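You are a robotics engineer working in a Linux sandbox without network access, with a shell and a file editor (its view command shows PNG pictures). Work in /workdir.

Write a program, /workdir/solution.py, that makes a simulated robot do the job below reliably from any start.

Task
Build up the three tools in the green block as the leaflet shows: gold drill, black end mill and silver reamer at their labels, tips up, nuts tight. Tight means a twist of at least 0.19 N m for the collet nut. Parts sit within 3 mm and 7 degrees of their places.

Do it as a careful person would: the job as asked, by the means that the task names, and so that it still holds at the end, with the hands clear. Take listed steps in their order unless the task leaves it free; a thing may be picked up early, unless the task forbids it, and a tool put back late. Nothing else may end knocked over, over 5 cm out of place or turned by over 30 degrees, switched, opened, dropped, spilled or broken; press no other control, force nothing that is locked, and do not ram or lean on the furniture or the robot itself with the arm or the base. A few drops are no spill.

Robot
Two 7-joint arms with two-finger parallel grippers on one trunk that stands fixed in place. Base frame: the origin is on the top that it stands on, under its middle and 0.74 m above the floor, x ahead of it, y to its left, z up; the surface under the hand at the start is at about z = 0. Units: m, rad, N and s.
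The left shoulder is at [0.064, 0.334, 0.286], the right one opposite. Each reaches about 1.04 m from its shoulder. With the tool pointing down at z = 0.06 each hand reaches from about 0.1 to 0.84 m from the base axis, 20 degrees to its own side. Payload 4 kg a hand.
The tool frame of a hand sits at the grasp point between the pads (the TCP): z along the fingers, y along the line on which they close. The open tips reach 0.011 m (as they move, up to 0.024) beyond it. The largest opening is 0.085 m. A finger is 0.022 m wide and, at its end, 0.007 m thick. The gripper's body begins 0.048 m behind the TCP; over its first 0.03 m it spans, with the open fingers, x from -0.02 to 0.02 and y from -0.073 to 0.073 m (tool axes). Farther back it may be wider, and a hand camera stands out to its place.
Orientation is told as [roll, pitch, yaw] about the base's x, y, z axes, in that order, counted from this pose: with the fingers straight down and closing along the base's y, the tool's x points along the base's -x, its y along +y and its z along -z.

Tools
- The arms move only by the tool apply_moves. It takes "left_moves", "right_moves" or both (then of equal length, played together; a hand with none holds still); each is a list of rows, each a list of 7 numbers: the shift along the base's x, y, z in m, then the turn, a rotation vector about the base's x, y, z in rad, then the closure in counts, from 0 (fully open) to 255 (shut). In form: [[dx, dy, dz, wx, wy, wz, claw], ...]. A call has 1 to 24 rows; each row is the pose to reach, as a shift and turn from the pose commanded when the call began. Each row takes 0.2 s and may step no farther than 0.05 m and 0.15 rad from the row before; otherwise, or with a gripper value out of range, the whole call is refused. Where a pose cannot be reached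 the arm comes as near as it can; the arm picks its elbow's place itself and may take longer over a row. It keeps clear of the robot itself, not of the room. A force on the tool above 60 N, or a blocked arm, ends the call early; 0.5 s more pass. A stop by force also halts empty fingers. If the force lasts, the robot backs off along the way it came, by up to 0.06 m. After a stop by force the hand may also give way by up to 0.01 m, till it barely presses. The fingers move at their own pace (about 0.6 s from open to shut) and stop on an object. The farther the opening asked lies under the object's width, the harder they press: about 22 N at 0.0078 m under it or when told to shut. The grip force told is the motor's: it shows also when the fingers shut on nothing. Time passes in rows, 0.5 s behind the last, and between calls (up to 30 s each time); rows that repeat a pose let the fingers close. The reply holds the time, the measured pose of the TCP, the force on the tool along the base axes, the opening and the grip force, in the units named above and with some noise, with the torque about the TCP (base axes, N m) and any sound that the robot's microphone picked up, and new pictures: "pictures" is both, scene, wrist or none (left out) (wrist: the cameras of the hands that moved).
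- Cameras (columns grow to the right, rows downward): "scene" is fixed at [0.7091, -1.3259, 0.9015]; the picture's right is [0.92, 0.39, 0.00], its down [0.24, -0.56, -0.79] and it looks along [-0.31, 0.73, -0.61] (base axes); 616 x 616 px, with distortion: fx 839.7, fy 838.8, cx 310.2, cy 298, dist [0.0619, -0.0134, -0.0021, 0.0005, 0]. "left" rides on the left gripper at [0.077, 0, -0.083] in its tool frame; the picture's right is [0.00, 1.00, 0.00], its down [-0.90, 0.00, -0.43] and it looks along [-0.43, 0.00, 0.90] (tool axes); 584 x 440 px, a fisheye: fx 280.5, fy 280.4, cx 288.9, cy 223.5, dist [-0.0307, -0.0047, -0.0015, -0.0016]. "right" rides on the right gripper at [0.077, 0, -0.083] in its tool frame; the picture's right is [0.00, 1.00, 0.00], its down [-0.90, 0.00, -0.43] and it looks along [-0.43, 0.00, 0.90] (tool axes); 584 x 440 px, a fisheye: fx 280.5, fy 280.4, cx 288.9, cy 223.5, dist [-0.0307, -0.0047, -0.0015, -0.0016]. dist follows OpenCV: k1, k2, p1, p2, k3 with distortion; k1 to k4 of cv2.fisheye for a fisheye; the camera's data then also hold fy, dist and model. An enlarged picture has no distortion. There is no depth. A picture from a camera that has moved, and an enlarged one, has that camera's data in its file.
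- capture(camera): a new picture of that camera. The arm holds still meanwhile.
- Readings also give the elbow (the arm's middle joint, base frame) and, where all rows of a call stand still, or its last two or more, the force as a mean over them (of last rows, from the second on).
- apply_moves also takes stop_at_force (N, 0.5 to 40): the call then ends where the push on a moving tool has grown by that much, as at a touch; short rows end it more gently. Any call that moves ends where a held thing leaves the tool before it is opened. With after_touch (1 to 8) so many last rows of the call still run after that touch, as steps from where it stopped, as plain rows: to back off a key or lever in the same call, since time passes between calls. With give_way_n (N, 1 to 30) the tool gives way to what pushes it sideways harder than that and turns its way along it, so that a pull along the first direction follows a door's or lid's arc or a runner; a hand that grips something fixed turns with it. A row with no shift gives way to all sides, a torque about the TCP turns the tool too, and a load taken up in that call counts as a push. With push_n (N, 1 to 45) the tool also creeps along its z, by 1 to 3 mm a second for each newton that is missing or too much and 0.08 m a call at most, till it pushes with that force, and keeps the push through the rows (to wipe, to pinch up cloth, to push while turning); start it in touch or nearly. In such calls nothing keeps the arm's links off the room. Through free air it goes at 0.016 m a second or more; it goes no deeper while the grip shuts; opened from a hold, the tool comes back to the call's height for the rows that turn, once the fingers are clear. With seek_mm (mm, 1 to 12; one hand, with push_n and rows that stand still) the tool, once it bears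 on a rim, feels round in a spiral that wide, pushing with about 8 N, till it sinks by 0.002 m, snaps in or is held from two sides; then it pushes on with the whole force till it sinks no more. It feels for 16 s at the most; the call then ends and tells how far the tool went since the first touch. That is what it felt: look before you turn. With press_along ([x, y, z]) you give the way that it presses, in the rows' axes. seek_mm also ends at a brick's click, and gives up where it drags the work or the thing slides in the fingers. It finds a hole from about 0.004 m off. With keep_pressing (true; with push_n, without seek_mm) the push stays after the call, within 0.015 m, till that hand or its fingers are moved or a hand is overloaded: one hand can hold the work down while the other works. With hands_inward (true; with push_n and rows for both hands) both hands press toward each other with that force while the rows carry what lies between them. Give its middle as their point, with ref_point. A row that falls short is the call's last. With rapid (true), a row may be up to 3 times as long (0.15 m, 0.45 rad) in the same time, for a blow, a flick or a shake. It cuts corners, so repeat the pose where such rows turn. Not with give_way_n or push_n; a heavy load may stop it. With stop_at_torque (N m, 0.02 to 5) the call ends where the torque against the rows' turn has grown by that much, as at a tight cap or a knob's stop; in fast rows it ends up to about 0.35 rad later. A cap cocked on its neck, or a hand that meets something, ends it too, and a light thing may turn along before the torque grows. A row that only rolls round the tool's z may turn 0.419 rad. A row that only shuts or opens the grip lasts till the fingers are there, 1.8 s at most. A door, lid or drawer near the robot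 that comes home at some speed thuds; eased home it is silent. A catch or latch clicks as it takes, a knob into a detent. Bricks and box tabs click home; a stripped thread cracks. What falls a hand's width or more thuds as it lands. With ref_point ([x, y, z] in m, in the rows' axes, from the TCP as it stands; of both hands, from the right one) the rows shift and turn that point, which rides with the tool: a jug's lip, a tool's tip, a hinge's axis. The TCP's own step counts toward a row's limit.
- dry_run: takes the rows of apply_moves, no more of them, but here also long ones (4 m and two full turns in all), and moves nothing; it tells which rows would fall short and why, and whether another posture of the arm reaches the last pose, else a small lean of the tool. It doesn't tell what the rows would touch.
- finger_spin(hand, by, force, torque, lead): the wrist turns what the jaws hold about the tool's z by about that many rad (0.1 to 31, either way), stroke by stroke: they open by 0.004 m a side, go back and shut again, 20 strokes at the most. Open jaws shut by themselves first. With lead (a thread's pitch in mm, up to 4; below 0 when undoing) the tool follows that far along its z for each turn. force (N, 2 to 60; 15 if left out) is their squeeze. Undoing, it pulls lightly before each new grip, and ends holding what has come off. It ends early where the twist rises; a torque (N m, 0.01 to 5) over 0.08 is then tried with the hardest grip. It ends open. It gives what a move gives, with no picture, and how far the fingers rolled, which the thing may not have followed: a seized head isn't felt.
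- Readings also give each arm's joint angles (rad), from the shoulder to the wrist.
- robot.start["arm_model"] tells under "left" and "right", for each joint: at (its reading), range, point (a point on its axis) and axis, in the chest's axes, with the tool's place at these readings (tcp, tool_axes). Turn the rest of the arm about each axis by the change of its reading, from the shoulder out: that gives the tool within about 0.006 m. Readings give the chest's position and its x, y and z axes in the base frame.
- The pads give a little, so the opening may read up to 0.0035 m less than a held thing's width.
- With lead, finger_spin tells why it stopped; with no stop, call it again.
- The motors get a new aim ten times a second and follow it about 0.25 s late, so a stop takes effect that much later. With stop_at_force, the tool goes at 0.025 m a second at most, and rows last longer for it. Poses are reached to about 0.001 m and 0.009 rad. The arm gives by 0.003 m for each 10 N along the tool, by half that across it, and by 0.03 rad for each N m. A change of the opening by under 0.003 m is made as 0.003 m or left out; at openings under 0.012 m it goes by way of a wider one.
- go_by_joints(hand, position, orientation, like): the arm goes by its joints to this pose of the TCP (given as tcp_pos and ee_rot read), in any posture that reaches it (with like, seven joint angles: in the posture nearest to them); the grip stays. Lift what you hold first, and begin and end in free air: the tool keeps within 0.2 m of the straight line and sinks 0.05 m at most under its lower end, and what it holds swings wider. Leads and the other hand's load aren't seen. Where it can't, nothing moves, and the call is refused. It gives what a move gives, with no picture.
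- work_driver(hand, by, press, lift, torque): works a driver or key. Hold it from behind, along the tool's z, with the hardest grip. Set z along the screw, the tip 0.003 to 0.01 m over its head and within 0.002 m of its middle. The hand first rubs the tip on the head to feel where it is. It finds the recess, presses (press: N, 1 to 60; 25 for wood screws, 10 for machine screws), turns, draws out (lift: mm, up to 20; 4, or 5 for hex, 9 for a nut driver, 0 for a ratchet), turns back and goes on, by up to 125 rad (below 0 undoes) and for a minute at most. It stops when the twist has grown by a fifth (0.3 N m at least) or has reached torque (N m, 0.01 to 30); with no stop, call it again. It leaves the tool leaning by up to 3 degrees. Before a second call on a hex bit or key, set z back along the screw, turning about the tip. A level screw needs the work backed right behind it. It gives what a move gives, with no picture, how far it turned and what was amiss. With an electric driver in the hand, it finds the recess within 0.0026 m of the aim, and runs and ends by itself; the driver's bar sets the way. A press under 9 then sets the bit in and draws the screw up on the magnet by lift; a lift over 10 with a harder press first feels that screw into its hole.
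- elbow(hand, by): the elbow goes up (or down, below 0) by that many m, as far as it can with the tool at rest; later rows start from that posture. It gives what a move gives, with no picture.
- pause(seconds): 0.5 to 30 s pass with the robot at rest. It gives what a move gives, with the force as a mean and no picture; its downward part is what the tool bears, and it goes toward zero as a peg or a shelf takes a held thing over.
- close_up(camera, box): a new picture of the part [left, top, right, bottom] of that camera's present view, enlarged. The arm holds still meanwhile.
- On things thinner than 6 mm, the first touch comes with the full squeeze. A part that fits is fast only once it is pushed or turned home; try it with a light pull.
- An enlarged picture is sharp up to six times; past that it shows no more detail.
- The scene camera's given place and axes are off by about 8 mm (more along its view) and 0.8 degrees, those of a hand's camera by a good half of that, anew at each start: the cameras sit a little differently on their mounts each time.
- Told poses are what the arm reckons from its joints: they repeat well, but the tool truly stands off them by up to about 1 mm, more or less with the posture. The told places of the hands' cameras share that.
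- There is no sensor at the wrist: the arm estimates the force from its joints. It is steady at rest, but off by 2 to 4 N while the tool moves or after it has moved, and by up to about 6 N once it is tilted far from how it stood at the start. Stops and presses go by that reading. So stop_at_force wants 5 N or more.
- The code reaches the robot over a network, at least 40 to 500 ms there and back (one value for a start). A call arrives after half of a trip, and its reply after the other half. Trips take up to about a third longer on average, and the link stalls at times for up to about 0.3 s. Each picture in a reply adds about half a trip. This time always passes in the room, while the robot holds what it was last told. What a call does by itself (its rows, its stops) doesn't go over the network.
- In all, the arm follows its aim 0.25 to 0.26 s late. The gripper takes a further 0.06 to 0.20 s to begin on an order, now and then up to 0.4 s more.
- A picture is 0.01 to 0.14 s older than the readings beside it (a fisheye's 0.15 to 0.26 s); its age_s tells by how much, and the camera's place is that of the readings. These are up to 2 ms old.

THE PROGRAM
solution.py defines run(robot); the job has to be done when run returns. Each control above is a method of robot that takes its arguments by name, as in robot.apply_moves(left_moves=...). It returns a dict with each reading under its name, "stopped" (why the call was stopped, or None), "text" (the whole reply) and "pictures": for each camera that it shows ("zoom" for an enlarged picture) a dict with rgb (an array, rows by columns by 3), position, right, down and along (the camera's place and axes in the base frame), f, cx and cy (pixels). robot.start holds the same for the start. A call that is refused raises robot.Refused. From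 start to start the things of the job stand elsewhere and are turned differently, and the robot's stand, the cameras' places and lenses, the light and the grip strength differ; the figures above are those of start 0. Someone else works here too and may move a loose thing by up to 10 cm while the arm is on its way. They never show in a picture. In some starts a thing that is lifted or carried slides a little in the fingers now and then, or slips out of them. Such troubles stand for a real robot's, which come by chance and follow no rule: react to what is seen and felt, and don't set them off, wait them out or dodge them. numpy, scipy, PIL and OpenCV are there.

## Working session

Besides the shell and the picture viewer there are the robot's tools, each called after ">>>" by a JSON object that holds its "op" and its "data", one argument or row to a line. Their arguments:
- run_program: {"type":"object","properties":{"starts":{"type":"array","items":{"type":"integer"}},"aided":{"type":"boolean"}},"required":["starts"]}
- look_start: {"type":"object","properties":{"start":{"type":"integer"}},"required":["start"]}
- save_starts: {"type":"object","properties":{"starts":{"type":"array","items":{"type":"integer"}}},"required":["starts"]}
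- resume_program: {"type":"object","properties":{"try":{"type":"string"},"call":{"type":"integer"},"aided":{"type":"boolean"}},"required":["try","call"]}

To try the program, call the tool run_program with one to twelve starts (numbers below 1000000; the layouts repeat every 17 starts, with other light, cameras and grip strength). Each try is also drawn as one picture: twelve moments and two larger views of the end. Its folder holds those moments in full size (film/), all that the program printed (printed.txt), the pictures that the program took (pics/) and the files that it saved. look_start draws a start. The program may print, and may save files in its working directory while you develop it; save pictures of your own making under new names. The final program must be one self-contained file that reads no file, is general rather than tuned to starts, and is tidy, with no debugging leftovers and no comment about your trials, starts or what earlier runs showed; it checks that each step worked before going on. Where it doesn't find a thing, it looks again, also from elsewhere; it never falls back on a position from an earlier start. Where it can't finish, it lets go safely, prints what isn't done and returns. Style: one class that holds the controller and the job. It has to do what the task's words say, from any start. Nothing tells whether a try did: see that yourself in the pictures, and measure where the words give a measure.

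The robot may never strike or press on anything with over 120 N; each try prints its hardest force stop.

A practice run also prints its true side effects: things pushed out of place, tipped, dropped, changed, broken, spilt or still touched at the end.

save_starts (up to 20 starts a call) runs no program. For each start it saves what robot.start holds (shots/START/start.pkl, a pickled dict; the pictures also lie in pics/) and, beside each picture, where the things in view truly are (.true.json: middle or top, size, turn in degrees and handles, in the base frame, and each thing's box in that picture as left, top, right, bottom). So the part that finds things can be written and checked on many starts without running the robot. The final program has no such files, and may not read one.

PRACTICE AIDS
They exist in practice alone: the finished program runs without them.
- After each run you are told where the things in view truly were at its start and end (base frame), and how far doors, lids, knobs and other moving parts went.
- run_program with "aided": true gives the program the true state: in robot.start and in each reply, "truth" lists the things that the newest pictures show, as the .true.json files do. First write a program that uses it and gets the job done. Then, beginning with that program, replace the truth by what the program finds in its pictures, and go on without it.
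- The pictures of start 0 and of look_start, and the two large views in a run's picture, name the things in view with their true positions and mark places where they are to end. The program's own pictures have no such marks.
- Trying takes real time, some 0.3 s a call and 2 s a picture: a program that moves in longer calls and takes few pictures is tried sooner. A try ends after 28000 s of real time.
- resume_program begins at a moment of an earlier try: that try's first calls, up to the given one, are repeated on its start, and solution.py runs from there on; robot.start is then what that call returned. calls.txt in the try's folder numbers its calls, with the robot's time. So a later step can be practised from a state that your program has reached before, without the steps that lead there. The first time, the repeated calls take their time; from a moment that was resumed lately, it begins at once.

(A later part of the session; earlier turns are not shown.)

```bash
cd /workdir/dev; cat parts/c_vision.py parts/d_find.py
```

```text
# ---------------------------------------------------------------- pictures

def make_view(picture, mount=np.zeros(6), hand=()):
    """A picture with its camera. What the spheres in hand cover is marked as unseen."""
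    left, _, right = np.linalg.svd([picture["right"], picture["down"], picture["along"]])
    view = SimpleNamespace(rgb=picture["rgb"], told=(np.array(picture["position"]), left @ right), edges={},
                           focal=np.array([picture["f"], picture.get("fy", picture["f"])]),
                           centre=np.array([picture["cx"], picture["cy"]]),
                           fisheye=picture["dist"] if picture.get("model") == "fisheye" else None)
    set_mount(view, mount)
    view.seen = np.ones(view.rgb.shape[:2], np.float32)
    if view.fisheye is not None:
        rows, columns = np.indices(view.seen.shape)
        view.seen[np.hypot(columns - view.centre[0], rows - view.centre[1]) > view.focal[0]] = 0
    for *centre, radius in hand:
        if (centre - view.eye) @ view.axes[2] > 1.5 * radius:
            ring = about_z(np.linspace(0, 2 * np.pi, 12))[:, 0] @ frame_along(unit(centre - view.eye)).T
            cv2.fillConvexPoly(view.seen, project(view, centre + (radius + 0.002) * ring).astype(np.int32), 0)
    return view


def set_mount(view, mount):
    """Corrects the told place of a camera by a shift and a turn in its own axes."""
    eye, axes = view.told
    view.eye, view.axes = eye + mount[:3] @ axes, Rotation.from_rotvec(mount[3:]).as_matrix() @ axes


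def project(view, points):
    local = (points - view.eye.astype(points.dtype)) @ view.axes.T.astype(points.dtype)
    if view.fisheye is None:
        scale = 1 / np.maximum(local[..., 2], 1e-3)
    else:
        off_axis = np.hypot(local[..., 0], local[..., 1]) + 1e-9
        angle = np.minimum(np.arctan2(off_axis, local[..., 2]), 1.4)
        scale = angle * np.polyval(np.array([*view.fisheye[::-1], 1], points.dtype), angle * angle) / off_axis
    return local[..., :2] * scale[..., None] * view.focal.astype(points.dtype) + view.centre.astype(points.dtype)


def read_pixels(image, pixels):
    flat = pixels.reshape(-1, 2).astype(np.float32)
    padded = np.pad(flat, ((0, 1024 - len(flat) % 1024), (0, 0))).reshape(-1, 1024, 2)
    values = cv2.remap(image, padded, None, cv2.INTER_LINEAR)
    return values.reshape(-1, *image.shape[2:])[:len(flat)].reshape(pixels.shape[:-1] + image.shape[2:])


def agreement(views, images, points):
    """The mean of the views' images at these points in space, over the views that see them."""
    total = count = 0
    for view, image in zip(views, images):
        pixels = project(view, points)
        seen = read_pixels(view.seen, pixels)
        total, count = total + seen * read_pixels(image, pixels), count + seen
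    return total / np.maximum(count, 1)


def carving(views, images, points):
    """Like agreement, but over the three views that give least, so that what is only in line with a thing fades."""
    values = [np.where(read_pixels(view.seen, pixels) > 0.99, read_pixels(image, pixels), np.nan)
              for view, image in zip(views, images) for pixels in [project(view, points)]]
    return np.nansum(np.sort(values, axis=0)[:3], axis=0) / 3


def colour_lead(view, channel):
    """From 0 to 1: how clearly one of red, green and blue leads the other two."""
    rgb = cv2.GaussianBlur(view.rgb.astype(np.float32), (0, 0), 0.7)
    lead = (rgb[..., channel] - np.delete(rgb, channel, -1).max(-1)) / (rgb[..., channel] + 10)
    return np.clip(lead / 0.25, 0, 1)


def paleness(view):
    """The logarithm of the picture's whiteness, without its thin dark print."""
    return 2 * np.log(cv2.morphologyEx(view.rgb.min(-1), cv2.MORPH_CLOSE, np.ones((7, 7))) + np.float32(20))


def edge_field(view, blur):
    """Sharp edges as vectors of twice their angle, about 1 long whatever their contrast; blur is in radians."""
    if blur not in view.edges:
        focal = view.focal[0]
        sharp = max(0.7, 0.0006 * focal)
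        image = cv2.GaussianBlur(np.log(view.rgb.astype(np.float32) + 20), (0, 0), sharp)
        image -= cv2.GaussianBlur(image, (0, 0), 4 * sharp)
        dx, dy = (cv2.Sobel(image, cv2.CV_32F, i, 1 - i, scale=sharp / 8) for i in (1, 0))
        field = np.stack([(dx * dx - dy * dy).mean(-1), 2 * (dx * dy).mean(-1)], -1)
        strength = (dx * dx + dy * dy).mean(-1)
        reach = 2 * int(2 * sharp) + 1
        field *= (view.seen / (cv2.dilate(strength, np.ones((reach, reach))) + 0.011 ** 2))[..., None]
        view.edges[blur] = cv2.GaussianBlur(field, (0, 0), blur * focal) * np.float32(np.hypot(1, blur * focal / sharp))
    return view.edges[blur]


def oddness(view):
    """How much grey patches stand out from what is round them, as small parts do."""
    sharp, usual = cv2.GaussianBlur(view.rgb, (0, 0), 0.7), cv2.medianBlur(view.rgb, 31)
    contrast = np.abs((np.log(sharp + np.float32(20)) - np.log(usual + np.float32(20))).mean(-1))
    grey = 1 - np.maximum(colour_lead(view, 1), colour_lead(view, 2))
    return cv2.GaussianBlur(np.minimum(contrast, 0.35) * grey, (0, 0), 0.015 * view.focal[0])


def blank_edges(view, slabs):
    """Marks the open edges of boxes on the bench as unseen, so that they are not taken for the outline of a part."""
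    corners = grid([-0.5, 0.5], [-0.5, 0.5], [0, 1])
    edges = np.array([np.linspace(*ends, 12) for ends in combinations(corners, 2) if sum(ends[0] != ends[1]) == 1])
    for place, size in slabs:
        lines = on_bench(place, edges * size)
        lines = lines[slab(place, size)(lines[:, 6] + 0.001 * unit(view.eye - lines[:, 6])) > 0]
        cv2.polylines(view.seen, list(np.int32(project(view, lines))), False, 0,
                      round(0.004 * view.focal[0] / view.eye[2]))
    return view


def in_sight(kind, points, sight):
    """Which points, in a thing's own frame, its body leaves open to view from this direction."""
    rays = points + np.multiply.outer(np.geomspace(0.001, 0.08, 24), np.broadcast_to(sight, points.shape))
    wall = np.interp(rays[..., 2], *np.transpose(KINDS[kind].profile), left=0, right=0)
    return ~(np.hypot(rays[..., 0], rays[..., 1]) < wall - 0.0003).any(0)


@lru_cache(maxsize=None)
def contours(kind, hidden, count):
    """The edges that show on a thing whose lowest part is hidden, as pairs of neighbouring points: so many across
    it, then as many along it. One set for every 4 degrees between its axis and the camera, which is towards +x."""
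    profile = np.array(KINDS[kind].profile)
    rings = np.abs(np.diff(np.arctan2(*np.diff(profile, axis=0).T), prepend=np.inf, append=np.inf)) > 0.3
    rings[-1] = kind not in LABELS  # a fluted tip shows none
    points, tangents = [], []
    for height, radius in [*profile[rings], *[(hidden, np.interp(hidden, *profile.T))] * bool(hidden)]:
        ring = about_z(np.arange(0, 2 * np.pi, 0.0005 / radius))
        points.append(ring[:, :, 0] * radius + height * UP)
        tangents.append(ring[:, :, 1])
    for low, high in zip(profile, profile[1:]):
        side = np.linspace(low, high, int((high[0] - low[0]) / 0.0005))
        for sign in (-1, 1):
            points.append(np.c_[0 * side[:, 0], sign * side[:, 1], side[:, 0]])
            tangents.append(np.tile(unit(np.array([0, sign * (high[1] - low[1]), high[0] - low[0]])), (len(side), 1)))
    points, tangents = np.vstack(points), np.vstack(tangents)
    table = []
    for angle in np.radians(np.arange(0, 181, 4)):
        sight = np.array([np.sin(angle), 0, np.cos(angle)])
        extent = np.linalg.norm(np.cross(tangents, sight), axis=1)
        shown = extent * in_sight(kind, points, sight) * (points[:, 2] >= hidden)
        crosswise = np.abs(tangents[:, 1]) > 0.7 * extent
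        lengths = [np.cumsum(shown * group + 1e-9) for group in (crosswise, ~crosswise)]
        chosen = np.hstack([np.searchsorted(run, (np.arange(count) + 0.5) / count * run[-1]) for run in lengths])
        table.append([points[chosen], points[chosen] + 0.0005 * tangents[chosen]])
    return np.array(table, np.float32)


def edge_match(view, points, onward, blur):
    """How well the picture's edges run from each point towards its onward neighbour, from -1 to 1."""
    pixels = project(view, points)
    run = project(view, onward) - pixels
    x, y = run[..., 0], run[..., 1]
    field = read_pixels(edge_field(view, blur), pixels)
    return (field[..., 0] * (y * y - x * x) - field[..., 1] * 2 * x * y) / (x * x + y * y + 1e-9)


def outline_edges(kind, feet, axes, view, blur, hidden, count=64):
    """How well each point of a thing's outline lies on the picture's edges, for each of many places and directions."""
    sight = unit(view.eye - feet - axes * length_of(kind) * 0.7)
    steps = np.rint(np.degrees(np.arccos(np.clip((sight * axes).sum(-1), -1, 1))) / 4).astype(int)
    frames = frame_along(axes, sight).transpose(0, 2, 1).astype(np.float32)
    points = contours(kind, hidden, count)[steps] @ frames[:, None] + feet[:, None, None].astype(np.float32)
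    return edge_match(view, points[:, 0], points[:, 1], blur)


def outline_match(kind, feet, axes, view, blur, hidden=0.0, count=64):
    """The same for the outline as a whole: its edges across and along the thing both have to show.
    A bare cutter has but one short edge across it, which counts for less."""
    across, along = outline_edges(kind, feet, axes, view, blur, hidden, count).reshape(-1, 2, count).mean(-1).T
    if kind in LABELS and not hidden:
        return 0.2 * across + 0.8 * along
    return (across + along) / 2 - 0.3 * np.abs(across - along)


def maximise(score, spread, rounds=6, tries=160):
    """The offset with the best score, by drawing offsets ever closer round the best ones so far."""
    random = np.random.default_rng(0)
    mean, shape = np.zeros(len(spread)), np.diag(spread)
    for _ in range(rounds):
        drawn = np.vstack([mean, mean + random.standard_normal((tries, len(shape))) @ shape])
        best = drawn[np.argsort(-score(drawn))[:tries // 10]]
        mean = best[:4].mean(0)
        shape = np.linalg.qr(np.vstack([(best - mean) / np.sqrt(len(best)), 0.25 * shape]), mode="r")
    return mean


def find_block(views):
    """The block's [x, y, yaw], roughly, from the largest green patch; None if there is none."""
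    points = grid(np.arange(-0.2, 0.9, 0.004), np.arange(-0.8, 0.8, 0.004), [BLOCK[2]]).reshape(275, 400, 3)
    green = np.uint8(agreement(views, [colour_lead(view, 1) for view in views], points) > 0.25)
    green = cv2.morphologyEx(cv2.morphologyEx(green, cv2.MORPH_OPEN, np.ones((2, 2))), cv2.MORPH_CLOSE, np.ones((5, 5)))
    count, labels, stats, _ = cv2.connectedComponentsWithStats(green)
    if count < 2 or stats[1:, 4].max() < 300:
        return None
    centre, size, angle = cv2.minAreaRect(np.float32(points[labels == 1 + stats[1:, 4].argmax()][:, :2]))
    yaw = np.radians(angle + 90 * (size[0] < size[1]))
    outward = centre - SHOULDERS["left" if centre[1] > 0 else "right"][:2]
    return np.array([*centre, yaw + np.pi * (about_z(yaw)[:2, 1] @ outward < 0)])


def sockets_of(block):
    return on_bench(block, [[step * SOCKET_PITCH, 0, BLOCK[2]] for step in (-1, 0, 1)])


def find_socket(view, centre, yaw, reach):
    """The pixel of a socket's middle, from the green round its steel rim, or None."""
    green = colour_lead(view, 1)
    spokes = about_z(yaw + np.radians(np.r_[40:141:5, 220:321:5]))[:, :, 0]

    def green_at(shifts, radius):
        return read_pixels(green, project(view, centre + np.c_[shifts, 0 * shifts[:, 0]][:, None] + radius * spokes))

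    def contrast(shifts, band):
        return (green_at(shifts, SOCKET_RADIUS + band) - green_at(shifts, SOCKET_RADIUS - band)).mean(-1)

    if read_pixels(view.seen, project(view, centre + SOCKET_RADIUS * spokes)).mean() < 0.85:
        return None
    shifts = grid(*[np.arange(-reach, reach, 0.0008)] * 2)
    shift = shifts[np.argmax(contrast(shifts, 0.001) + contrast(shifts, 0.003) + contrast(shifts, 0.006))]
    shift = shift + maximise(lambda more: contrast(shift + more, 0.0005), [0.0006] * 2, 4, 60)
    return project(view, centre + [*shift, 0]) if contrast(shift[None], 0.001)[0] > 0.3 else None


def calibrate(views, block, mount):
    """The block's [x, y, yaw] and the camera's mount that bring the sockets together in all views."""
    values = np.r_[block, mount]

    def misfit(values):
        sockets, errors = sockets_of(values[:3]), []
        for view, index, pixel in sightings:
            set_mount(view, values[3:])
            errors += [*(project(view, sockets[index]) - pixel) / view.focal * 300]
        return np.r_[errors, values[3:6] * 30, values[6:] * 15]

    for reach in (0.024, 0.004):
        sightings = [(view, index, pixel) for view in views for index, socket in enumerate(sockets_of(values[:3]))
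                     if (pixel := find_socket(view, socket, values[2], reach)) is not None]
        if len(sightings) < 6:
            raise RuntimeError("the block's sockets can't be made out")
        values = least_squares(misfit, values, loss="cauchy", f_scale=reach * 100, x_scale=0.001).x
        for view in views:
            set_mount(view, values[3:])
    return values[:3], values[3:]


def fit_panel(views, images, middle, across, along, guesses):
    """[x, y, yaw] and contrast of a rectangular face that is bright in the images, starting from the best guess.
    The face is given by its middle and its two half sides, in the thing's own frame."""
    t = np.linspace(-0.95, 0.95, 10)[:, None]
    sides = [(out, run) for out, run in ((across, along), (along, across)) for out in (out, -np.array(out))]
    border = np.vstack([np.add(middle, out) + t * run for out, run in sides])
    outward = np.vstack([unit(out + 0 * t) for out, _ in sides])

    def contrast(places, band):
        turned = np.stack([border - band * outward, border + band * outward])[:, None] @ about_z(-places[:, 2])
        points, total = (turned + (places * [1, 1, 0])[:, None]).astype(np.float32), 0
        for view, image in zip(views, images):
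            pixels = project(view, points)
            inside, outside = read_pixels(image, pixels)
            total = total + np.clip(inside - outside, -0.7, 0.7) * read_pixels(view.seen, pixels).min(0)
        return total.mean(-1) / len(views)

    place = guesses[np.argmax(contrast(guesses, 0.02))]
    for band in (0.012, 0.004):
        place = place + maximise(lambda more: contrast(place + more, band), [band, band, 8 * band], 4)
    return place, contrast(place[None], 0.008)[0]


def places_round(place, xs, ys, degrees):
    """Every [x, y, yaw] with these shifts and turns from a fixture's place, in its own frame."""
    return on_bench(place, grid(xs, ys, np.radians(degrees))) + place[2] * UP


def fit_block(views, rough):
    """The block's [x, y, yaw], by the three sockets that show in its green top."""
    green = [colour_lead(view, 1) for view in views]
    ring = SOCKET_RADIUS * about_z(np.radians(np.arange(0, 360, 45)))[:, :, 0]
    rings = np.array([(sockets_of(np.zeros(3))[:, None] + scale * ring).reshape(1, -1, 3) for scale in (1.5, 0.6)])

    def contrast(places):
        points = rings @ about_z(-places[:, 2]) + (places * [1, 1, 0])[:, None]
        outside, inside = agreement(views, green, points.astype(np.float32)).mean(-1)
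        return outside - inside

    guesses = places_round(rough, np.arange(-0.12, 0.13, 0.008), np.arange(-0.06, 0.07, 0.008), np.arange(-20, 21, 4))
    place = guesses[np.argmax(contrast(guesses))]
    return place + maximise(lambda more: contrast(place + more), [0.004, 0.004, 0.03], 4)


def read_label(view, block, x):
    """How well each of the labels' words matches the print on the block's side at this x."""
    heights, alongs = grid(np.linspace(0.012, -0.012, 49), np.linspace(-0.043, 0.043, 173)).T
    points = on_bench(block, np.c_[x + alongs, 0 * alongs - BLOCK[1] / 2, LABEL_HEIGHT + heights])
    grey = cv2.GaussianBlur(view.rgb.mean(-1).astype(np.float32), (0, 0), 1)
    label = read_pixels(grey, project(view, points)).reshape(49, 173)
    ink = cv2.morphologyEx(label, cv2.MORPH_BLACKHAT, np.ones((9, 9)))
    matches = []
    for words in LABELS.values():
        sheet = Image.new("L", (900, 120))
        ImageDraw.Draw(sheet).text((10, 10), words, 255, ImageFont.load_default(70), stroke_width=2)
        sheet = sheet.crop(sheet.getbbox())
        sheet = np.float32(sheet.resize((139, round(139 * sheet.height / sheet.width)), Image.LANCZOS))
        matches.append(cv2.matchTemplate(ink, cv2.GaussianBlur(sheet, (0, 0), 1), cv2.TM_CCOEFF_NORMED).max())
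    return np.array(matches)


def best_pairing(scores):
    """For each row, a column of its own, so that the scores add up to the most."""
    return max(permutations(range(len(scores))), key=lambda columns: scores[range(len(scores)), columns].sum())


# ---------------------------------------------------------------- parts

def length_of(kind):
    return KINDS[kind].profile[-1][0]


def radius_of(kind, height):
    return np.interp(height, *np.transpose(KINDS[kind].profile))


def width_of(part):
    """The width between the pads that hold it."""
    return 2 * radius_of(part.kind, part.grip)


def make_part(kind, foot, axis=UP, hidden=0.0):
    """A round thing; hidden is the length of it that stands in a hole."""
    return SimpleNamespace(kind=kind, foot=np.array(foot, float), axis=np.array(axis, float), hidden=hidden, score=0.0,
                           grip=KINDS[kind].grips[np.searchsorted([-0.9, 0.9], -axis[2])])


def set_in(kind, place, height):
    """A part that stands in the block over this place, with its foot so high."""
    return make_part(kind, [*place[:2], height], hidden=round(max(KINDS[kind].rim - height, 0), 3))


def moved(part, turn, shift):
    part = copy(part)
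    part.foot, part.axis = turn @ part.foot + shift, turn @ part.axis
    return part


def middle_of(part):
    return part.foot + part.axis * length_of(part.kind) / 2


def grip_of(part):
    return part.foot + part.axis * part.grip


def is_lying(part):
    return bool(part.axis[2] < 0.9)


def shape_of(part):
    """Distance functions of the cylinders that a part is made of."""
    profile = KINDS[part.kind].profile
    return [cylinder(part.foot + low * part.axis, part.foot + high * part.axis, max(lower, upper))
            for (low, lower), (high, upper) in zip(profile, profile[1:]) if high > low]


def spheres_of(part):
    """Rows of [x, y, z, radius] that cover a part's surface."""
    ring = about_z(np.radians(np.arange(0, 360, 60)))[:, :, 0] @ frame_along(part.axis).T
    points = [part.foot + height * part.axis + (radius - 0.003) * ring for height, radius in KINDS[part.kind].profile]
    points = np.vstack([*points, np.linspace(part.foot, grip_of(part), 5)])
    return np.c_[points, np.full(len(points), 0.005)]


def best_views(scores, count):
    """The mean over the best few views, so that a view that is blocked does no harm."""
    return np.sort(scores, axis=0)[-count:].mean(0)


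def refine(part, views, shift, turn=(), blurs=(0.003, 0.001), weight=0.0):
    """Fits a part to the views. The rows of shift (m) and of turn (rad, about its middle) tell which ways,
    and about how far, it may be off; weight holds it back where the pictures tell little."""
    shift, turn = np.reshape(shift, (-1, 3)), np.reshape(turn, (-1, 3))
    middle, half = middle_of(part), length_of(part.kind) / 2

    def placed(offsets):
        axes = Rotation.from_rotvec(offsets[:, len(shift):] @ turn).apply(part.axis)
        return middle + offsets[:, :len(shift)] @ shift - half * axes, axes

    def match(offsets, blur):
        scores = [outline_match(part.kind, *placed(offsets), view, blur, part.hidden) for view in views]
        return best_views(scores, 3) - weight * np.log1p(offsets ** 2).sum(1)

    offset = np.zeros(len(shift) + len(turn))
    for step, blur in enumerate(blurs):
        offset = offset + maximise(lambda more: match(offset + more, blur), np.full(len(offset), 0.3 ** step),
                                   2 + len(offset), 40 * len(offset))
    feet, axes = placed(offset[None])
    fitted = copy(part)
    fitted.foot, fitted.axis = feet[0], axes[0]
    fitted.score = match(offset[None], blurs[-1])[0] + weight * np.log1p(offset ** 2).sum()
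    return fitted


def scan(kind, rest, spots, views, keep):
    """The best few separate places, over the spots, for a thing that rests in this way."""
    tilt, height = rest
    hidden = 0.0 if tilt else round(max(length_of(kind) / 2 - height, 0), 3)
    turns = np.radians(np.arange(0, 360, 15)) if 0 < tilt < 3 else [0.0]
    axes = np.repeat(about_z(turns) @ [np.sin(tilt), 0, np.cos(tilt)], len(spots), 0)
    middles = np.tile(spots, (len(turns), 1)) + height * UP
    feet = middles - axes * length_of(kind) / 2
    scores = np.zeros((len(views), len(feet)), np.float32)
    for row, view in zip(scores, views):
        shown = np.flatnonzero(read_pixels(view.seen, project(view, middles)) > 0)
        for first in range(0, len(shown), 4000):
            chunk = shown[first:first + 4000]
            row[chunk] = outline_match(kind, feet[chunk], axes[chunk], view, 0.004, hidden, 24)
    scores, found = best_views(scores, 3), []
    while len(found) < keep and scores.max(initial=0) > 0.05:
        best = scores.argmax()
        part = make_part(kind, feet[best], axes[best], hidden)
        found.append(refine(part, views, 0.002 * np.eye(3)[:2], [0.1 * UP] * bool(tilt), (0.002,)))
        scores[(np.linalg.norm(middles - middles[best], axis=1) < 0.012) & (axes @ axes[best] > 0)] = 0
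    return found


def settle(part, views):
    """Fits a part closely to the views, as it rests."""
    return refine(part, views, 0.001 * np.eye(3)[:2], [0.03 * UP] * is_lying(part), (0.002, 0.001))


def let_lean(part, views):
    """The same for a lying part that may lean on something, which takes more than one view."""
    return refine(part, views, 0.003 * np.eye(3), 0.12 * frame_along(part.axis).T[:2], (0.005, 0.002, 0.001))


def certainty(part, views):
    """How sure it is that a fitted part is there: a real one shows also along the weaker half of its outline.
    A part that leans is more easily matched by chance, and so is a plain cutter: one that stands has to show on both
    sides, one that lies has to stand out as well."""
    edges = [outline_edges(part.kind, part.foot[None], part.axis[None], view, 0.001, part.hidden) for view in views]
    if part.kind in LABELS and not is_lying(part):
        return np.reshape(edges, (len(views), 4, -1))[:, 2:].mean(-1).min(-1).mean() - 0.1
    weaker = np.sort(np.reshape(edges, (len(views), 16, -1)).mean(-1))[:, :8].mean()
    leans = min(abs(np.cos(tilt) - part.axis[2]) for tilt, _ in KINDS[part.kind].rests) > 0.01
    sureness = (part.score + weaker) / 2 - 0.08 * leans
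    if part.kind in LABELS:
        return sureness - 0.46 + 0.5 * np.mean([contrast_of(part, view) for view in views])
    return sureness


def strip_of(cutter, view, heights, sides):
    """The picture's colours at these heights on a cutter, and so far to the side of its axis."""
    across = unit(np.cross(cutter.axis, view.eye - cutter.foot))
    points = cutter.foot + np.outer(heights, cutter.axis)[:, None] + np.outer(sides, across)
    return read_pixels(cv2.GaussianBlur(view.rgb.astype(np.float32), (0, 0), 1), project(view, points)) + 5


def contrast_of(cutter, view):
    """From 0 to 1: how much a lying cutter differs, all along, from what is beside it and beyond its ends."""
    heights = np.linspace(0.1, 0.9, 16) * length_of(cutter.kind)
    strip = np.log(strip_of(cutter, view, heights, [-0.008, *np.linspace(-0.004, 0.004, 7), 0.008]) + 15)
    ends = np.log(strip_of(cutter, view, [-0.008, length_of(cutter.kind) + 0.008], [0]) + 15)
    gaps = np.min([np.abs(strip[:, 1:-1] - other).mean(-1) for other in (strip[:, :1], strip[:, -1:], *ends)], axis=0)
    return np.minimum(gaps.mean(1) / 0.15, 1).mean()


def colour_of(cutter, view):
    """How much a cutter looks like the gold drill, the black end mill and the silver reamer."""
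    body, beside = (np.median(strip_of(cutter, view, np.linspace(0.022, 0.068, 24), [-out, out]), axis=(0, 1))
                    for out in (0.002, 0.012))
    return {"drill": 2 * np.log(body[0] / body[2]), "mill": np.log(beside.sum() / body.sum()), "reamer": 0.0}


def flutes_ahead(cutter, view):
    """Above 0 where the fluted half of a cutter, which changes along its length, is the one that its axis points to."""
    heights = np.linspace(0.1, 0.9, 120) * length_of(cutter.kind)
    strip = np.log(strip_of(cutter, view, heights, np.linspace(-0.004, 0.004, 17)).mean(-1) + 15)
    behind, ahead = ((strip[6:] - strip[:-6]) ** 2).reshape(2, -1).mean(-1) + 1e-6
    return np.log(ahead / behind)


def tip_ahead(cutter, views):
    """The lying cutter, turned end for end if its flutes show at its foot."""
    if sum(flutes_ahead(cutter, view) for view in views) > 0:
        return cutter
    turned = make_part(cutter.kind, cutter.foot + length_of(cutter.kind) * cutter.axis, -cutter.axis)
    return settle(refine(turned, views, 0.004 * turned.axis), views)
```

```bash
cd /workdir/dev; sed -n 1,460p parts/e_job.py
```

```text
class ToolBuilder:
    """Drives the arm that is nearer to the block, and builds the three tools with it.
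    A step that does not work raises RuntimeError; the robot then backs off, looks again and repeats it."""

    def __init__(self, robot):
        self.robot, self.readings = robot, dict(robot.start)
        self.hand = self.shoulder = self.camera = self.block = None
        self.opening = FULL_OPENING
        self.mount = np.zeros(6)
        self.fixtures, self.slabs, self.holes = [], [], []
        self.survey_shifts = cycle([(0, 0), (0.05, -0.05), (-0.05, 0.04), (0, -0.03)])
        self.sockets = [SimpleNamespace(x=step * SOCKET_PITCH, cutter=None, stack=[], tight=False)
                        for step in (0, -1, 1)]
        self.loose, self.misses, self.stock_known, self.strewn, self.touches = [], [], False, False, 0
        self.held = self.taken_from = self.unseated = self.lost = self.last_seen = None

    # ------------------------------------------------------------ moving

    def call(self, control, **arguments):
        """Makes a move; tells whether it was stopped on the way."""
        self.readings.update(getattr(self.robot, control)(**arguments))
        if self.held and self.reading("gripper_width") < 0.55 * width_of(self.held):
            self.lost = moved(self.held, tool_axes(self.pose()), self.pose()[:3])
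            self.held, self.strewn = None, True
            self.forget(self.lost)
            raise RuntimeError(f"the {self.lost.kind} has slipped out of the fingers")
        return bool(self.readings["stopped"])

    def reading(self, name, hand=None):
        return np.array(self.readings[f"{hand or self.hand}_{name}"])

    def pose(self):
        return np.r_[self.reading("tcp_pos"), self.reading("ee_rot")]

    def rows(self, path, start=None):
        pose = self.pose() if start is None else start
        turns = Rotation.from_matrix(tool_axes(path) @ tool_axes(pose).T).as_rotvec()
        claw = round(float(np.clip((FULL_OPENING - self.opening) / METRES_PER_COUNT, 0, 255)))
        return {f"{self.hand}_moves": [[*row, claw] for row in np.c_[path[:, :3] - pose[:3], turns].tolist()]}

    def joints(self):
        return joints_of(self.shoulder, self.pose())

    def follow(self, path, **options):
        """Moves along the poses; tells whether the move was stopped on the way."""
        return any(self.call("apply_moves", **self.rows(path[first:first + 24]), **options)
                   for first in range(0, len(path), 24))

    def line_to(self, goal, step=0.03):
        """The poses along a straight line from here."""
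        pose = self.pose()
        change = np.r_[goal[:3] - pose[:3], wrap(goal[3:] - pose[3:])]
        count = int(max(np.linalg.norm(change[:3]) / step, np.abs(change[3:]).sum() / 0.14)) + 1
        return np.linspace(pose, pose + change, count + 1)[1:]

    def move(self, path):
        """Goes along the poses through free air and comes to rest."""
        if self.follow(np.vstack([path, path[-1], path[-1]])) or np.linalg.norm(self.pose()[:3] - path[-1, :3]) > 0.005:
            raise RuntimeError("the arm did not get where it should")

    def lower(self, goal):
        """Goes down to the goal, the last of the way slowly; tells whether it touched something."""
        pose = self.pose()
        slow = min(0.032, (pose[2] - goal[2]) * 2 / 3)
        heights = np.r_[np.linspace(pose[2] - goal[2], slow, 9)[1:], np.linspace(slow, 0, 17)[1:]]
        return self.follow(raised(goal, heights), stop_at_force=7)

    def grip(self, opening):
        if opening != self.opening:
            self.opening = opening
            self.follow(np.tile(self.pose(), (2, 1)))

    def close_on(self, part):
        self.grip(0)
        if abs(self.reading("gripper_width") - width_of(part)) > max(0.004, 0.17 * width_of(part)):
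            self.grip(width_of(part) + PLAY)
            self.forget(part, in_vain=True)
            raise RuntimeError(f"the fingers did not get hold of the {part.kind}")

    def spheres(self):
        """The hand as it is now, with what it holds, even if that has slid."""
        if not self.held:
            return hand_spheres(self.opening)
        slid = moved(self.held, np.eye(3), -SLIDE * UP @ tool_axes(self.pose()))
        return np.vstack([hand_spheres(width_of(self.held)), spheres_of(self.held), spheres_of(slid)[:12]])

    def known_parts(self):
        stacked = [part for socket in self.sockets for part in socket.stack]
        return self.loose + stacked + [self.unseated] * bool(self.unseated)

    def obstacles(self, ignore=()):
        return self.fixtures + [piece for part in self.known_parts() if not any(part is other for other in ignore)
                                for piece in shape_of(part)]

    def room_at(self, point):
        return min(point[2], *(distance(point) for distance in self.obstacles()))

    def merit_of(self, spots):
        """How well spots on the bench suit a part: in the open and near the block, but neither too close to the arm
        nor to the bench's edge, which runs along the block just behind the arm's base."""
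        from_arm, from_block = (np.linalg.norm((spots - place)[..., :2], axis=-1)
                                for place in (self.shoulder, self.block))
        from_edge = (spots - self.shoulder) @ about_z(self.block[2])[:, 1] + ARM_BASE_RADIUS
        room = np.min([distance(spots) for distance in self.obstacles()], axis=0)
        return (np.minimum(room, 0.07) - 0.06 * from_block
                + 0.5 * np.minimum(from_arm - 0.24, 0) + 5 * np.minimum(from_edge - 0.085, 0))

    def sinking(self, part):
        """By how much the middle of a part is nearer to something than it can be."""
        return max(min(height for _, height in KINDS[part.kind].rests) - self.room_at(middle_of(part)), 0)

    def has_room(self, part):
        """Whether a part can be where it seems to be, without sinking into something or standing on a hole."""
        over_hole = np.linalg.norm((self.holes - part.foot)[:, :2], axis=1).min() < 0.01
        if part.kind in LABELS and not is_lying(part) and over_hole != bool(part.hidden):
            return False
        return self.sinking(part) < 0.003

    def unrest(self, part):
        """By how much a lying part sinks into something, or floats with one of its halves, beyond what a fit errs."""
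        heights = np.linspace(0, length_of(part.kind), 12)
        gaps = [self.room_at(part.foot + height * part.axis) - radius_of(part.kind, height) for height in heights]
        return max(abs(min(gaps[:7])), abs(min(gaps[5:])), 0.002) - 0.002 if abs(part.axis[2]) < 0.7 else 0.0

    def clearance(self, poses, spheres, ignore=(), floor=0.0):
        """How far the spheres keep from everything at each pose; below 0 also where the arm can't take the pose."""
        joints = joints_of(self.shoulder, poses)
        room, points = room_of(joints), sphere_centres(spheres, poses)
        upper_arm = (poses_of(self.shoulder, joints)[1] - self.shoulder)[:, None]
        share = np.clip(((points - self.shoulder) * upper_arm).sum(-1) / UPPER_ARM ** 2, 0, 1)[..., None]
        gaps = np.minimum(np.linalg.norm(points - self.shoulder - share * upper_arm, axis=-1) - 0.058,
                          points[..., 2] - floor)
        for distance in self.obstacles(ignore):
            gaps = np.minimum(gaps, distance(points))
        return np.minimum((gaps - spheres[:, 3]).min(-1), np.where(room < 0, room, 1))

    def clearance_above(self, poses, rises, spheres, ignore):
        """The least clearance on the way straight up from each pose."""
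        gaps = np.ones(len(poses))
        for share in (0, 1, 0.5, 0.25, 0.75, 0.1):
            free = gaps > 0
            if free.any():
                gaps[free] = np.minimum(gaps[free], self.clearance(raised(poses, share * rises)[free], spheres, ignore))
        return gaps

    def waypoints(self, ends, spheres):
        """Postures with the hand in free air over the bench, those nearest to the way between the ends first."""
        random, count = np.random.default_rng(0), 600
        between = ends[0] + random.uniform(-0.2, 1.2, (count, 6)).clip(0, 1) * (ends[1] - ends[0])
        places = on_bench(self.block, random.uniform([-0.45, -0.25, 0.15], [0.45, 0.1, 0.4], (count, 3)))
        poses = poses_of(self.shoulder, between)[0]
        poses[:, 3:5] *= random.uniform(-0.5, 1.5, (count, 1)).clip(0, 1)
        joints = joints_of(self.shoulder, np.c_[places, poses[:, 3:]])
        joints[:, 5] = between[:, 5] + random.normal(0, 0.5, count)
        joints = joints[self.clearance(poses_of(self.shoulder, joints)[0], spheres, floor=TRAVEL_HEIGHT) > 0.015]
        return joints[np.argsort(np.linalg.norm((joints[:, None] - ends) * JOINT_SWEEPS, axis=-1).sum(1))]

    def route(self, goal):
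        """The joint angles at the corners of a free way to the goal; none if there is no way.
        If there is no direct one, straight legs branch out from both ends until they meet."""
        spheres, floor = self.spheres(), TRAVEL_HEIGHT - 0.015
        poses = np.array([self.pose(), goal])
        ends, margins = joints_of(self.shoulder, poses), self.clearance(poses, spheres, floor=floor) - 0.002

        def advance(start, end):
            line = np.linspace(start, end, int(np.linalg.norm((end - start) * JOINT_SWEEPS) / 0.012) + 2)
            path = poses_of(self.shoulder, line)[0]
            needed = (margins + 0.1 * np.linalg.norm(path[:, None, :3] - poses[:, :3], axis=-1)).min(1)
            blocked = self.clearance(path, spheres, floor=floor) < np.minimum(needed, 0.012)
            return line[int(0.7 * blocked.argmax())] if blocked.any() else end

        if np.array_equal(advance(*ends), ends[1]):
            return list(ends)
        trees = [[[end]] for end in ends]
        for attempt, target in enumerate(self.waypoints(ends, spheres)):
            for tree in trees[::(-1) ** attempt]:
                chain = min(tree, key=lambda chain: np.linalg.norm((chain[-1] - target) * JOINT_SWEEPS))
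                target = advance(chain[-1], target)
                tree.append([*chain, target])
            if trees[0][-1][-1] is trees[1][-1][-1]:
                corners = trees[0][-1] + trees[1][-1][-2::-1]
                for first, corner in enumerate(corners):
                    del corners[first + 1:next((last for last in range(len(corners) - 1, first + 1, -1)
                                                if advance(corner, corners[last]) is corners[last]), 0)]
                return corners
        return []

    def travel(self, goal, onward=()):
        """Goes to the goal by the joints, so that the arm keeps the posture that the plans count on.
        Tells whether it got there and can go on through the further poses."""
        corners, mirror = self.route(goal), np.resize([1 if self.hand == "left" else -1, 1], 7)
        for start, end in zip(corners, corners[1:]):
            for joints in np.linspace(start, end, int(np.abs(end - start)[:5].max()) + 2)[1:]:
                pose, like = poses_of(self.shoulder, joints)[0].tolist(), (np.insert(joints, 2, 0) * mirror).tolist()
                try:
                    if self.call("go_by_joints", hand=self.hand, position=pose[:3], orientation=pose[3:], like=like):
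                        raise RuntimeError("the arm met something on its way")
                except self.robot.Refused:
                    return False
        if corners and onward:
            return "every row" in self.robot.dry_run(**self.rows(np.array(onward)))["text"]
        return bool(corners)

    def back_off(self):
        """Lifts the hand clear of the work; an empty hand first opens a little."""
        if not self.held:
            self.grip(min(max(self.opening, self.reading("gripper_width") + PLAY / 2), FULL_OPENING))
        pose = self.pose()
        heights = np.arange(0, 0.175 - lowest(self.spheres(), pose), 0.01)
        if len(heights):
            gaps = self.clearance(raised(pose, heights), self.spheres(), floor=TRAVEL_HEIGHT - 0.015)
            self.follow(self.line_to(raised(pose, heights[np.argmax(np.minimum(gaps, 0.012))])))

    # ------------------------------------------------------------ seeing

    def view_of(self, picture):
        spheres = hand_spheres(self.reading("gripper_width"))
        return make_view(picture, self.mount, np.c_[sphere_centres(spheres, self.pose()), spheres[:, 3]])

    def pixel_of(self, point):
        """Where a point shows in the hand camera now, and how far it is from it."""
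        local = (point - self.pose()[:3]) @ tool_axes(self.pose())
        return project(self.camera, local), np.linalg.norm(local - self.camera.eye)

    def close_up(self, point, radius):
        pixel, distance = self.pixel_of(point)
        half = np.clip(radius / distance * self.camera.focal[0], 49, 200)
        corner = np.clip(pixel - half, 0, np.array(self.camera.seen.shape[::-1]) - 2 * half)
        reply = self.robot.close_up(camera=self.hand, box=[int(edge) for edge in [*corner, *corner + 2 * half]])
        return self.view_of(reply["pictures"]["zoom"])

    def go_to_view(self, point, distances, cost_of, floor=TRAVEL_HEIGHT):
        """Brings the camera to a clear view of the point. cost_of rates the directions to it and the wrist's turns."""
        choices = grid(distances, np.radians(np.arange(-20, 51, 10)), np.radians(np.arange(0, 360, 15)))
        poses = poses_holding(CAMERA_PLACE + choices[:, :1] * CLEAR_SIGHT, point, choices * [0, 1, 1])
        sights, joints = -tool_axes(poses) @ CLEAR_SIGHT, joints_of(self.shoulder, poses)
        room, twists = room_of(joints), joints[:, 5]
        rays = point + np.linspace(0.03, 0.18, 11)[:, None, None] * sights
        hidden = np.min([distance(rays).min(0) for distance in self.obstacles()], axis=0)
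        costs = cost_of(sights, twists) + 4 * choices[:, 0]
        costs -= 50 * np.minimum(hidden, 0.02) + 5 * np.minimum(room, 0.04)
        order = np.flatnonzero(room > 0)[np.argsort(costs[room > 0])]
        free = (pose for first in range(0, len(order), 60) for batch in [poses[order[first:first + 60]]]
                for pose in batch[self.clearance(batch, self.spheres(), floor=floor - 0.01) > 0.01])
        return any(self.travel(pose) for pose in islice(free, 0, 15, 3))

    def look_at(self, point, radius, side=None, earlier=()):
        """A close-up of the point: from this side or else from nearby, and from elsewhere than the earlier views.
        None if the camera can't be brought there."""
        twist, used = self.joints()[5], [unit(view.eye - point) for view in earlier]

        def cost_of(sights, twists):
            askew = np.abs(np.arccos(sights[:, 2]) - 0.4) if side is None else np.linalg.norm(sights - side, axis=1)
            repeated = sum(np.maximum(0.4 - np.linalg.norm(sights - sight, axis=1), 0) for sight in used)
            return 2 * askew + 5 * repeated + 0.15 * np.abs(twists - twist)

        return self.close_up(point, radius) if self.go_to_view(point, [0.18, 0.22, 0.26, 0.31], cost_of) else None

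    def choose_hand(self):
        """Finds the block roughly, if need be by turning the hand cameras about, and takes the arm next to it."""
        pictures = list(self.robot.start["pictures"].values())
        for turn in (1.0, -2.0, 1.0, None):
            self.block = find_block([make_view(picture) for picture in pictures])
            if self.block is not None or turn is None:
                break
            rows = [[0, 0, 0, 0, 0, turn * step / 8, 0] for step in range(1, 9)]
            self.call("apply_moves", left_moves=rows, right_moves=rows, pictures="both")
            pictures = list(self.readings["pictures"].values())
        if self.block is None:
            raise RuntimeError("the green block is not in sight")
        self.hand = "left" if self.block[1] > 0 else "right"
        self.shoulder = SHOULDERS[self.hand]
        self.camera = make_view(self.robot.capture(camera=self.hand)["pictures"][self.hand])
        (eye, axes), pose = self.camera.told, self.pose()
        self.camera.told = (eye - pose[:3]) @ tool_axes(pose), axes @ tool_axes(pose)
        set_mount(self.camera, self.mount)
        self.fixtures = self.robot_shapes() + [slope(places_round(self.block, [0], [0.13], [0])[0], 0.9)]

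    def robot_shapes(self):
        """The post, the base of this arm, and the other arm, which stays where it is."""
        other = "left" if self.hand == "right" else "right"
        tcp, elbow = self.reading("tcp_pos", other), self.reading("elbow", other)
        wrist = tcp - WRIST_TO_TCP * tool_axes(np.r_[tcp, self.reading("ee_rot", other)])[:, 2]
        return [cylinder(0 * UP, 0.085 * UP, 0.054), box([-0.022, 0, 0.088], np.eye(3), [0.196, 0.066, 0.04]),
                cylinder(0.1 * UP, [-0.14, 0, 0.78], 0.026),
                cylinder(self.shoulder * [1, 1, 0], self.shoulder + 0.05 * UP, ARM_BASE_RADIUS),
                cylinder(*(tcp + np.outer([-0.07, 1.15], wrist - tcp)), 0.1), cylinder(wrist, elbow, 0.07)]

    def survey(self, shift):
        """Wide views from all over the bench, and close-ups of the sockets while the camera is not yet calibrated."""
        side = np.sign(about_z(self.block[2])[:2, 0] @ (self.block - self.shoulder)[:2])
        wide, close = [], []
        self.grip(FULL_OPENING)
        for x, y, turn in STATIONS:
            point = on_bench(self.block, [side * x + shift[0], y + shift[1], 0])
            if self.go_to_view(point, [0.35, 0.39, 0.43], lambda sights, twists: (
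                    3 * np.arccos(sights[:, 2].clip(-1, 1)) + np.abs(twists + side * np.radians(turn))), 0.16):
                wide.append(self.view_of(self.robot.capture(camera=self.hand)["pictures"][self.hand]))
                for socket in [] if self.mount.any() else sockets_of(self.block):
                    pixel, distance = self.pixel_of(socket)
                    if distance < 0.38 and np.linalg.norm(pixel - self.camera.centre + [0, 40]) < 150:
                        close.append(self.close_up(socket, 0.06))
        if len(wide) < 3:
            raise RuntimeError("the bench can't be surveyed")
        return wide, close

    def map_fixtures(self, views):
        """Finds the two blue stands and the leaflet."""
        guesses = partial(places_round, self.block)
        blue, places = [colour_lead(view, 2) for view in views], []
        for length, width, height in (PARTS_STAND, CHUCK_STAND):
            spots = guesses(np.arange(-0.6, 0.65, 0.02), np.arange(-0.3, 0.3, 0.02), [0])
            spots = spots[np.argsort(-agreement(views, blue, spots * [1, 1, 0] + height * UP))[:160]]
            fits = [fit_panel(views, blue, height * UP, [length / 2, 0, 0], [0, width / 2, 0],
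                              np.vstack([spots + np.radians(first + turn) * UP for turn in range(0, 60, 15)]))
                    for first in (0, 60, 120)]
            places.append(max(fits, key=lambda fit: fit[1])[0])
        face, pale = np.array(LEAFLET) * [0, 0.5, 0.5], [paleness(view) for view in views]
        fits = [fit_panel(views, pale, face, [LEAFLET[0] / 2, 0, 0], face,
                          guesses(np.arange(-0.3, 0.3, 0.03), first + np.arange(0, 0.06, 0.02), np.arange(-20, 21, 8)))
                for first in (0.1, 0.16, 0.22, 0.28)]
        self.set_fixtures(*places, max(fits, key=lambda fit: fit[1])[0])

    def set_fixtures(self, parts_stand, chuck_stand, leaflet):
        wall = np.r_[(leaflet + about_z(self.block[2]) @ [0, 0.35, 0])[:2], self.block[2]]
        self.slabs = [(self.block, PLATE), (parts_stand, PARTS_STAND), (self.block, BLOCK), (chuck_stand, CHUCK_STAND)]
        self.holes = on_bench(parts_stand, CUTTER_HOLES)
        self.fixtures = self.robot_shapes() + [slab(*each) for each in self.slabs]
        self.fixtures += [slab(np.r_[socket[:2], self.block[2]], KEYS) for socket in sockets_of(self.block)]
        self.fixtures += [slab(wall, (3, 0.2, 2)), slope(leaflet, LEAFLET[0] + 0.02)]

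    def read_labels(self):
        """Tells each socket which cutter belongs into it; returns the close-ups."""
        side = about_z(self.block[2]) @ [0, -0.6, 0.8]
        scores, views = np.zeros((3, 3)), [[], [], []]
        for index in [1, 0, 2] * 3:
            if scores[index].max() < 0.45 and not (views[index] and (scores.max(1) > 0.45).sum() > 1):
                x = self.sockets[index].x
                if view := self.look_at(on_bench(self.block, [x, -0.03, 0.055]), 0.06, side, views[index]):
                    views[index].append(view)
                    scores[index] = np.maximum(scores[index], read_label(view, self.block, x))
        if (scores.max(1) > 0.4).sum() < 2:
            raise RuntimeError("the labels can't be read")
        for socket, column in zip(self.sockets, best_pairing(scores)):
            socket.cutter = list(LABELS)[column]
        return sum(views, [])

    def spots_round(self, centre, length, width):
        """Points on the bench, and on the fixtures' tops, where there is room for a part.
        Only one that has fallen can be on the block or on the chucks' stand."""
        spots = grid(np.arange(-length / 2, length / 2, 0.003), np.arange(-width / 2, width / 2, 0.003), [0])
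        spots = on_bench(np.r_[centre[:2], self.block[2]], spots)
        for place, size in self.slabs[:4 if self.strewn else 2]:
            spots[slab(place, size)(spots + 0.001 * UP) < 0, 2] = size[2]
        for distance in self.obstacles():
            spots = spots[distance(spots + 0.012 * UP) > 0.003]
        return spots

    def missing(self):
        """The kinds of the parts whose place is not known, one entry for each part."""
        kinds = ["chuck"] * 3 + ["nut"] * 3 + list(LABELS) + ["collet"] * 3
        for part in self.known_parts():
            kinds.remove(part.kind if part.kind in kinds else next(kind for kind in kinds if kind in LABELS))
        return kinds

    def leads(self, views, former):
        """Places that are worth a close look, as (kinds, point, reach): where parts were before, then clear outlines
        of standing parts, then by turns the faint outlines and whatever stands out from the bench, above all near
        the place where a part was last seen."""
        yield from (([part.kind], middle_of(part), 0.012) for part in former)
        odd, faint = [oddness(view) for view in views], []
        for kind in self.wanted(KINDS):
            rest, spots = KINDS[kind].rests[0], self.spots_round(self.block, 1.25, 0.6)
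            spots = spots[spots[:, 2] == PARTS_STAND[2]] if kind in LABELS else spots
            spots = spots[np.argsort(-agreement(views, odd, spots + rest[1] * UP))[:15000]]
            for part in sorted(scan(kind, rest, spots, views, 8), key=lambda part: -part.score):
                if part.score > (0.2 if kind == "chuck" else 0.3):
                    yield [kind], middle_of(part), 0.012
                else:
                    faint.append(part)
        faint.sort(key=lambda part: -part.score)
        spots = self.spots_round(self.block, 1.25, 0.6) + 0.012 * UP
        origin = self.block if self.last_seen is None else self.last_seen
        merits = carving(views, odd, spots) / (1 + ((spots - origin)[:, :2] ** 2).sum(1) / 0.3 ** 2)
        merits *= np.clip(np.min([distance(spots) for distance in self.obstacles()], axis=0) / 0.025, 0.3, 1)
        for index in range(12):
            spot = spots[merits.argmax()]
            merits[np.linalg.norm(spots - spot, axis=1) < 0.035] = 0
            yield list(KINDS), spot, 0.036
            yield from [([part.kind], middle_of(part), 0.012) for part in faint[index:index + 1]]

    def wanted(self, kinds):
        """Those of the kinds that are missing; any one of the missing cutters stands for them all."""
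        missing, asked = self.missing(), [kind for kind in kinds if kind in LABELS]
        cutters = [kind for kind in [*asked, *LABELS] if asked and kind in missing]
        return [kind for kind in KINDS if kind in cutters[:1] or kind in missing and kind in set(kinds) - set(LABELS)]

    def inspect(self, kinds, point, reach, least):
        """If a part of these kinds is missing, takes a close look round the point, and notes down the missing part
        that shows best there. One that fell, or that does not show clearly, has to show from more sides, and then
        with the least certainty. It takes more where the hand has come in vain before."""
        if not self.wanted(kinds) or self.room_at(point) < 0.003:
            return
        views, spots = [], self.spots_round(point, 2 * reach, 2 * reach)
        while len(spots) and len(views) < 3 and (view := self.look_at(point, 0.05 + reach, earlier=views)):
            views.append(blank_edges(view, self.slabs))
            fits = [part for kind in self.wanted([*kinds, "chuck", "collet", "nut"]) for rest in KINDS[kind].rests
                    for part in scan(kind, rest, spots, views, 3) if self.has_room(part)]
            fits = [settle(part, views) for part in sorted(fits, key=partial(certainty, views=views))[-4:]]
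            fits += [let_lean(part, views) for part in fits if is_lying(part) and len(views) > 1]
            part = max(filter(self.has_room, fits), default=None,
                       key=lambda part: certainty(part, views) - 20 * self.unrest(part))
            if not part or certainty(part, views) < 0.7 * least and (reach > 0.02 or len(views) > 1):
                return
            misses = sum(np.linalg.norm(middle_of(part) - place) < length_of(part.kind) / 4 for place in self.misses)
            fallen = is_lying(part) or part.kind in LABELS and not part.hidden
            if certainty(part, views) > [0.35 + fallen, 0.25, least][len(views) - 1] + 0.08 * misses:
                if part.kind in LABELS:
                    part = tip_ahead(part, views) if is_lying(part) else part
                    part.colours = colour_of(part, view)
                return self.loose.append(moved(part, np.eye(3), self.sinking(part) * UP))
            point = middle_of(part)
            spots = np.vstack([spots, self.spots_round(point, 0.03, 0.03)])

    def take_stock(self):
        """Finds the fixtures and all parts that are not yet in the block. While one is missing, it looks again
        from somewhat other places, and makes do with less certainty."""
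        lost, self.lost = self.lost, None
        for socket in self.sockets if lost else ():
            if self.due(socket) == lost.kind and np.linalg.norm((lost.foot - self.axis_of(socket))[:2]) < 0.03:
                self.stock_known = True
                return self.check_seat(socket)
        former, self.loose = self.loose, []
        for least, shift in zip((0.17, 0.14, 0.11, 0.09), self.survey_shifts):
            wide, close = self.survey(shift)
            if not self.mount.any():
                self.block = fit_block(wide, self.block)
                self.block, self.mount = calibrate(wide + close, self.block, self.mount)
                set_mount(self.camera, self.mount)
            self.map_fixtures(wide)
            if not self.sockets[0].cutter:
                self.block, self.mount = calibrate(wide + close + self.read_labels(), self.block, self.mount)
            del close
            for lead in self.leads(wide, former):
                self.inspect(*lead, least)
                if not self.missing():
                    self.name_cutters()
                    self.stock_known = True
                    return
        raise LookupError("can't find: " + ", ".join(self.missing()))

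    def forget(self, part, in_vain=False):
        """Has the part searched for anew; in_vain tells that it is not, or no longer, at its place."""
        self.misses += [middle_of(part)] * in_vain
        self.loose, self.stock_known = [other for other in self.loose if other is not part], False
        self.last_seen = middle_of(part)

    def name_cutters(self):
```

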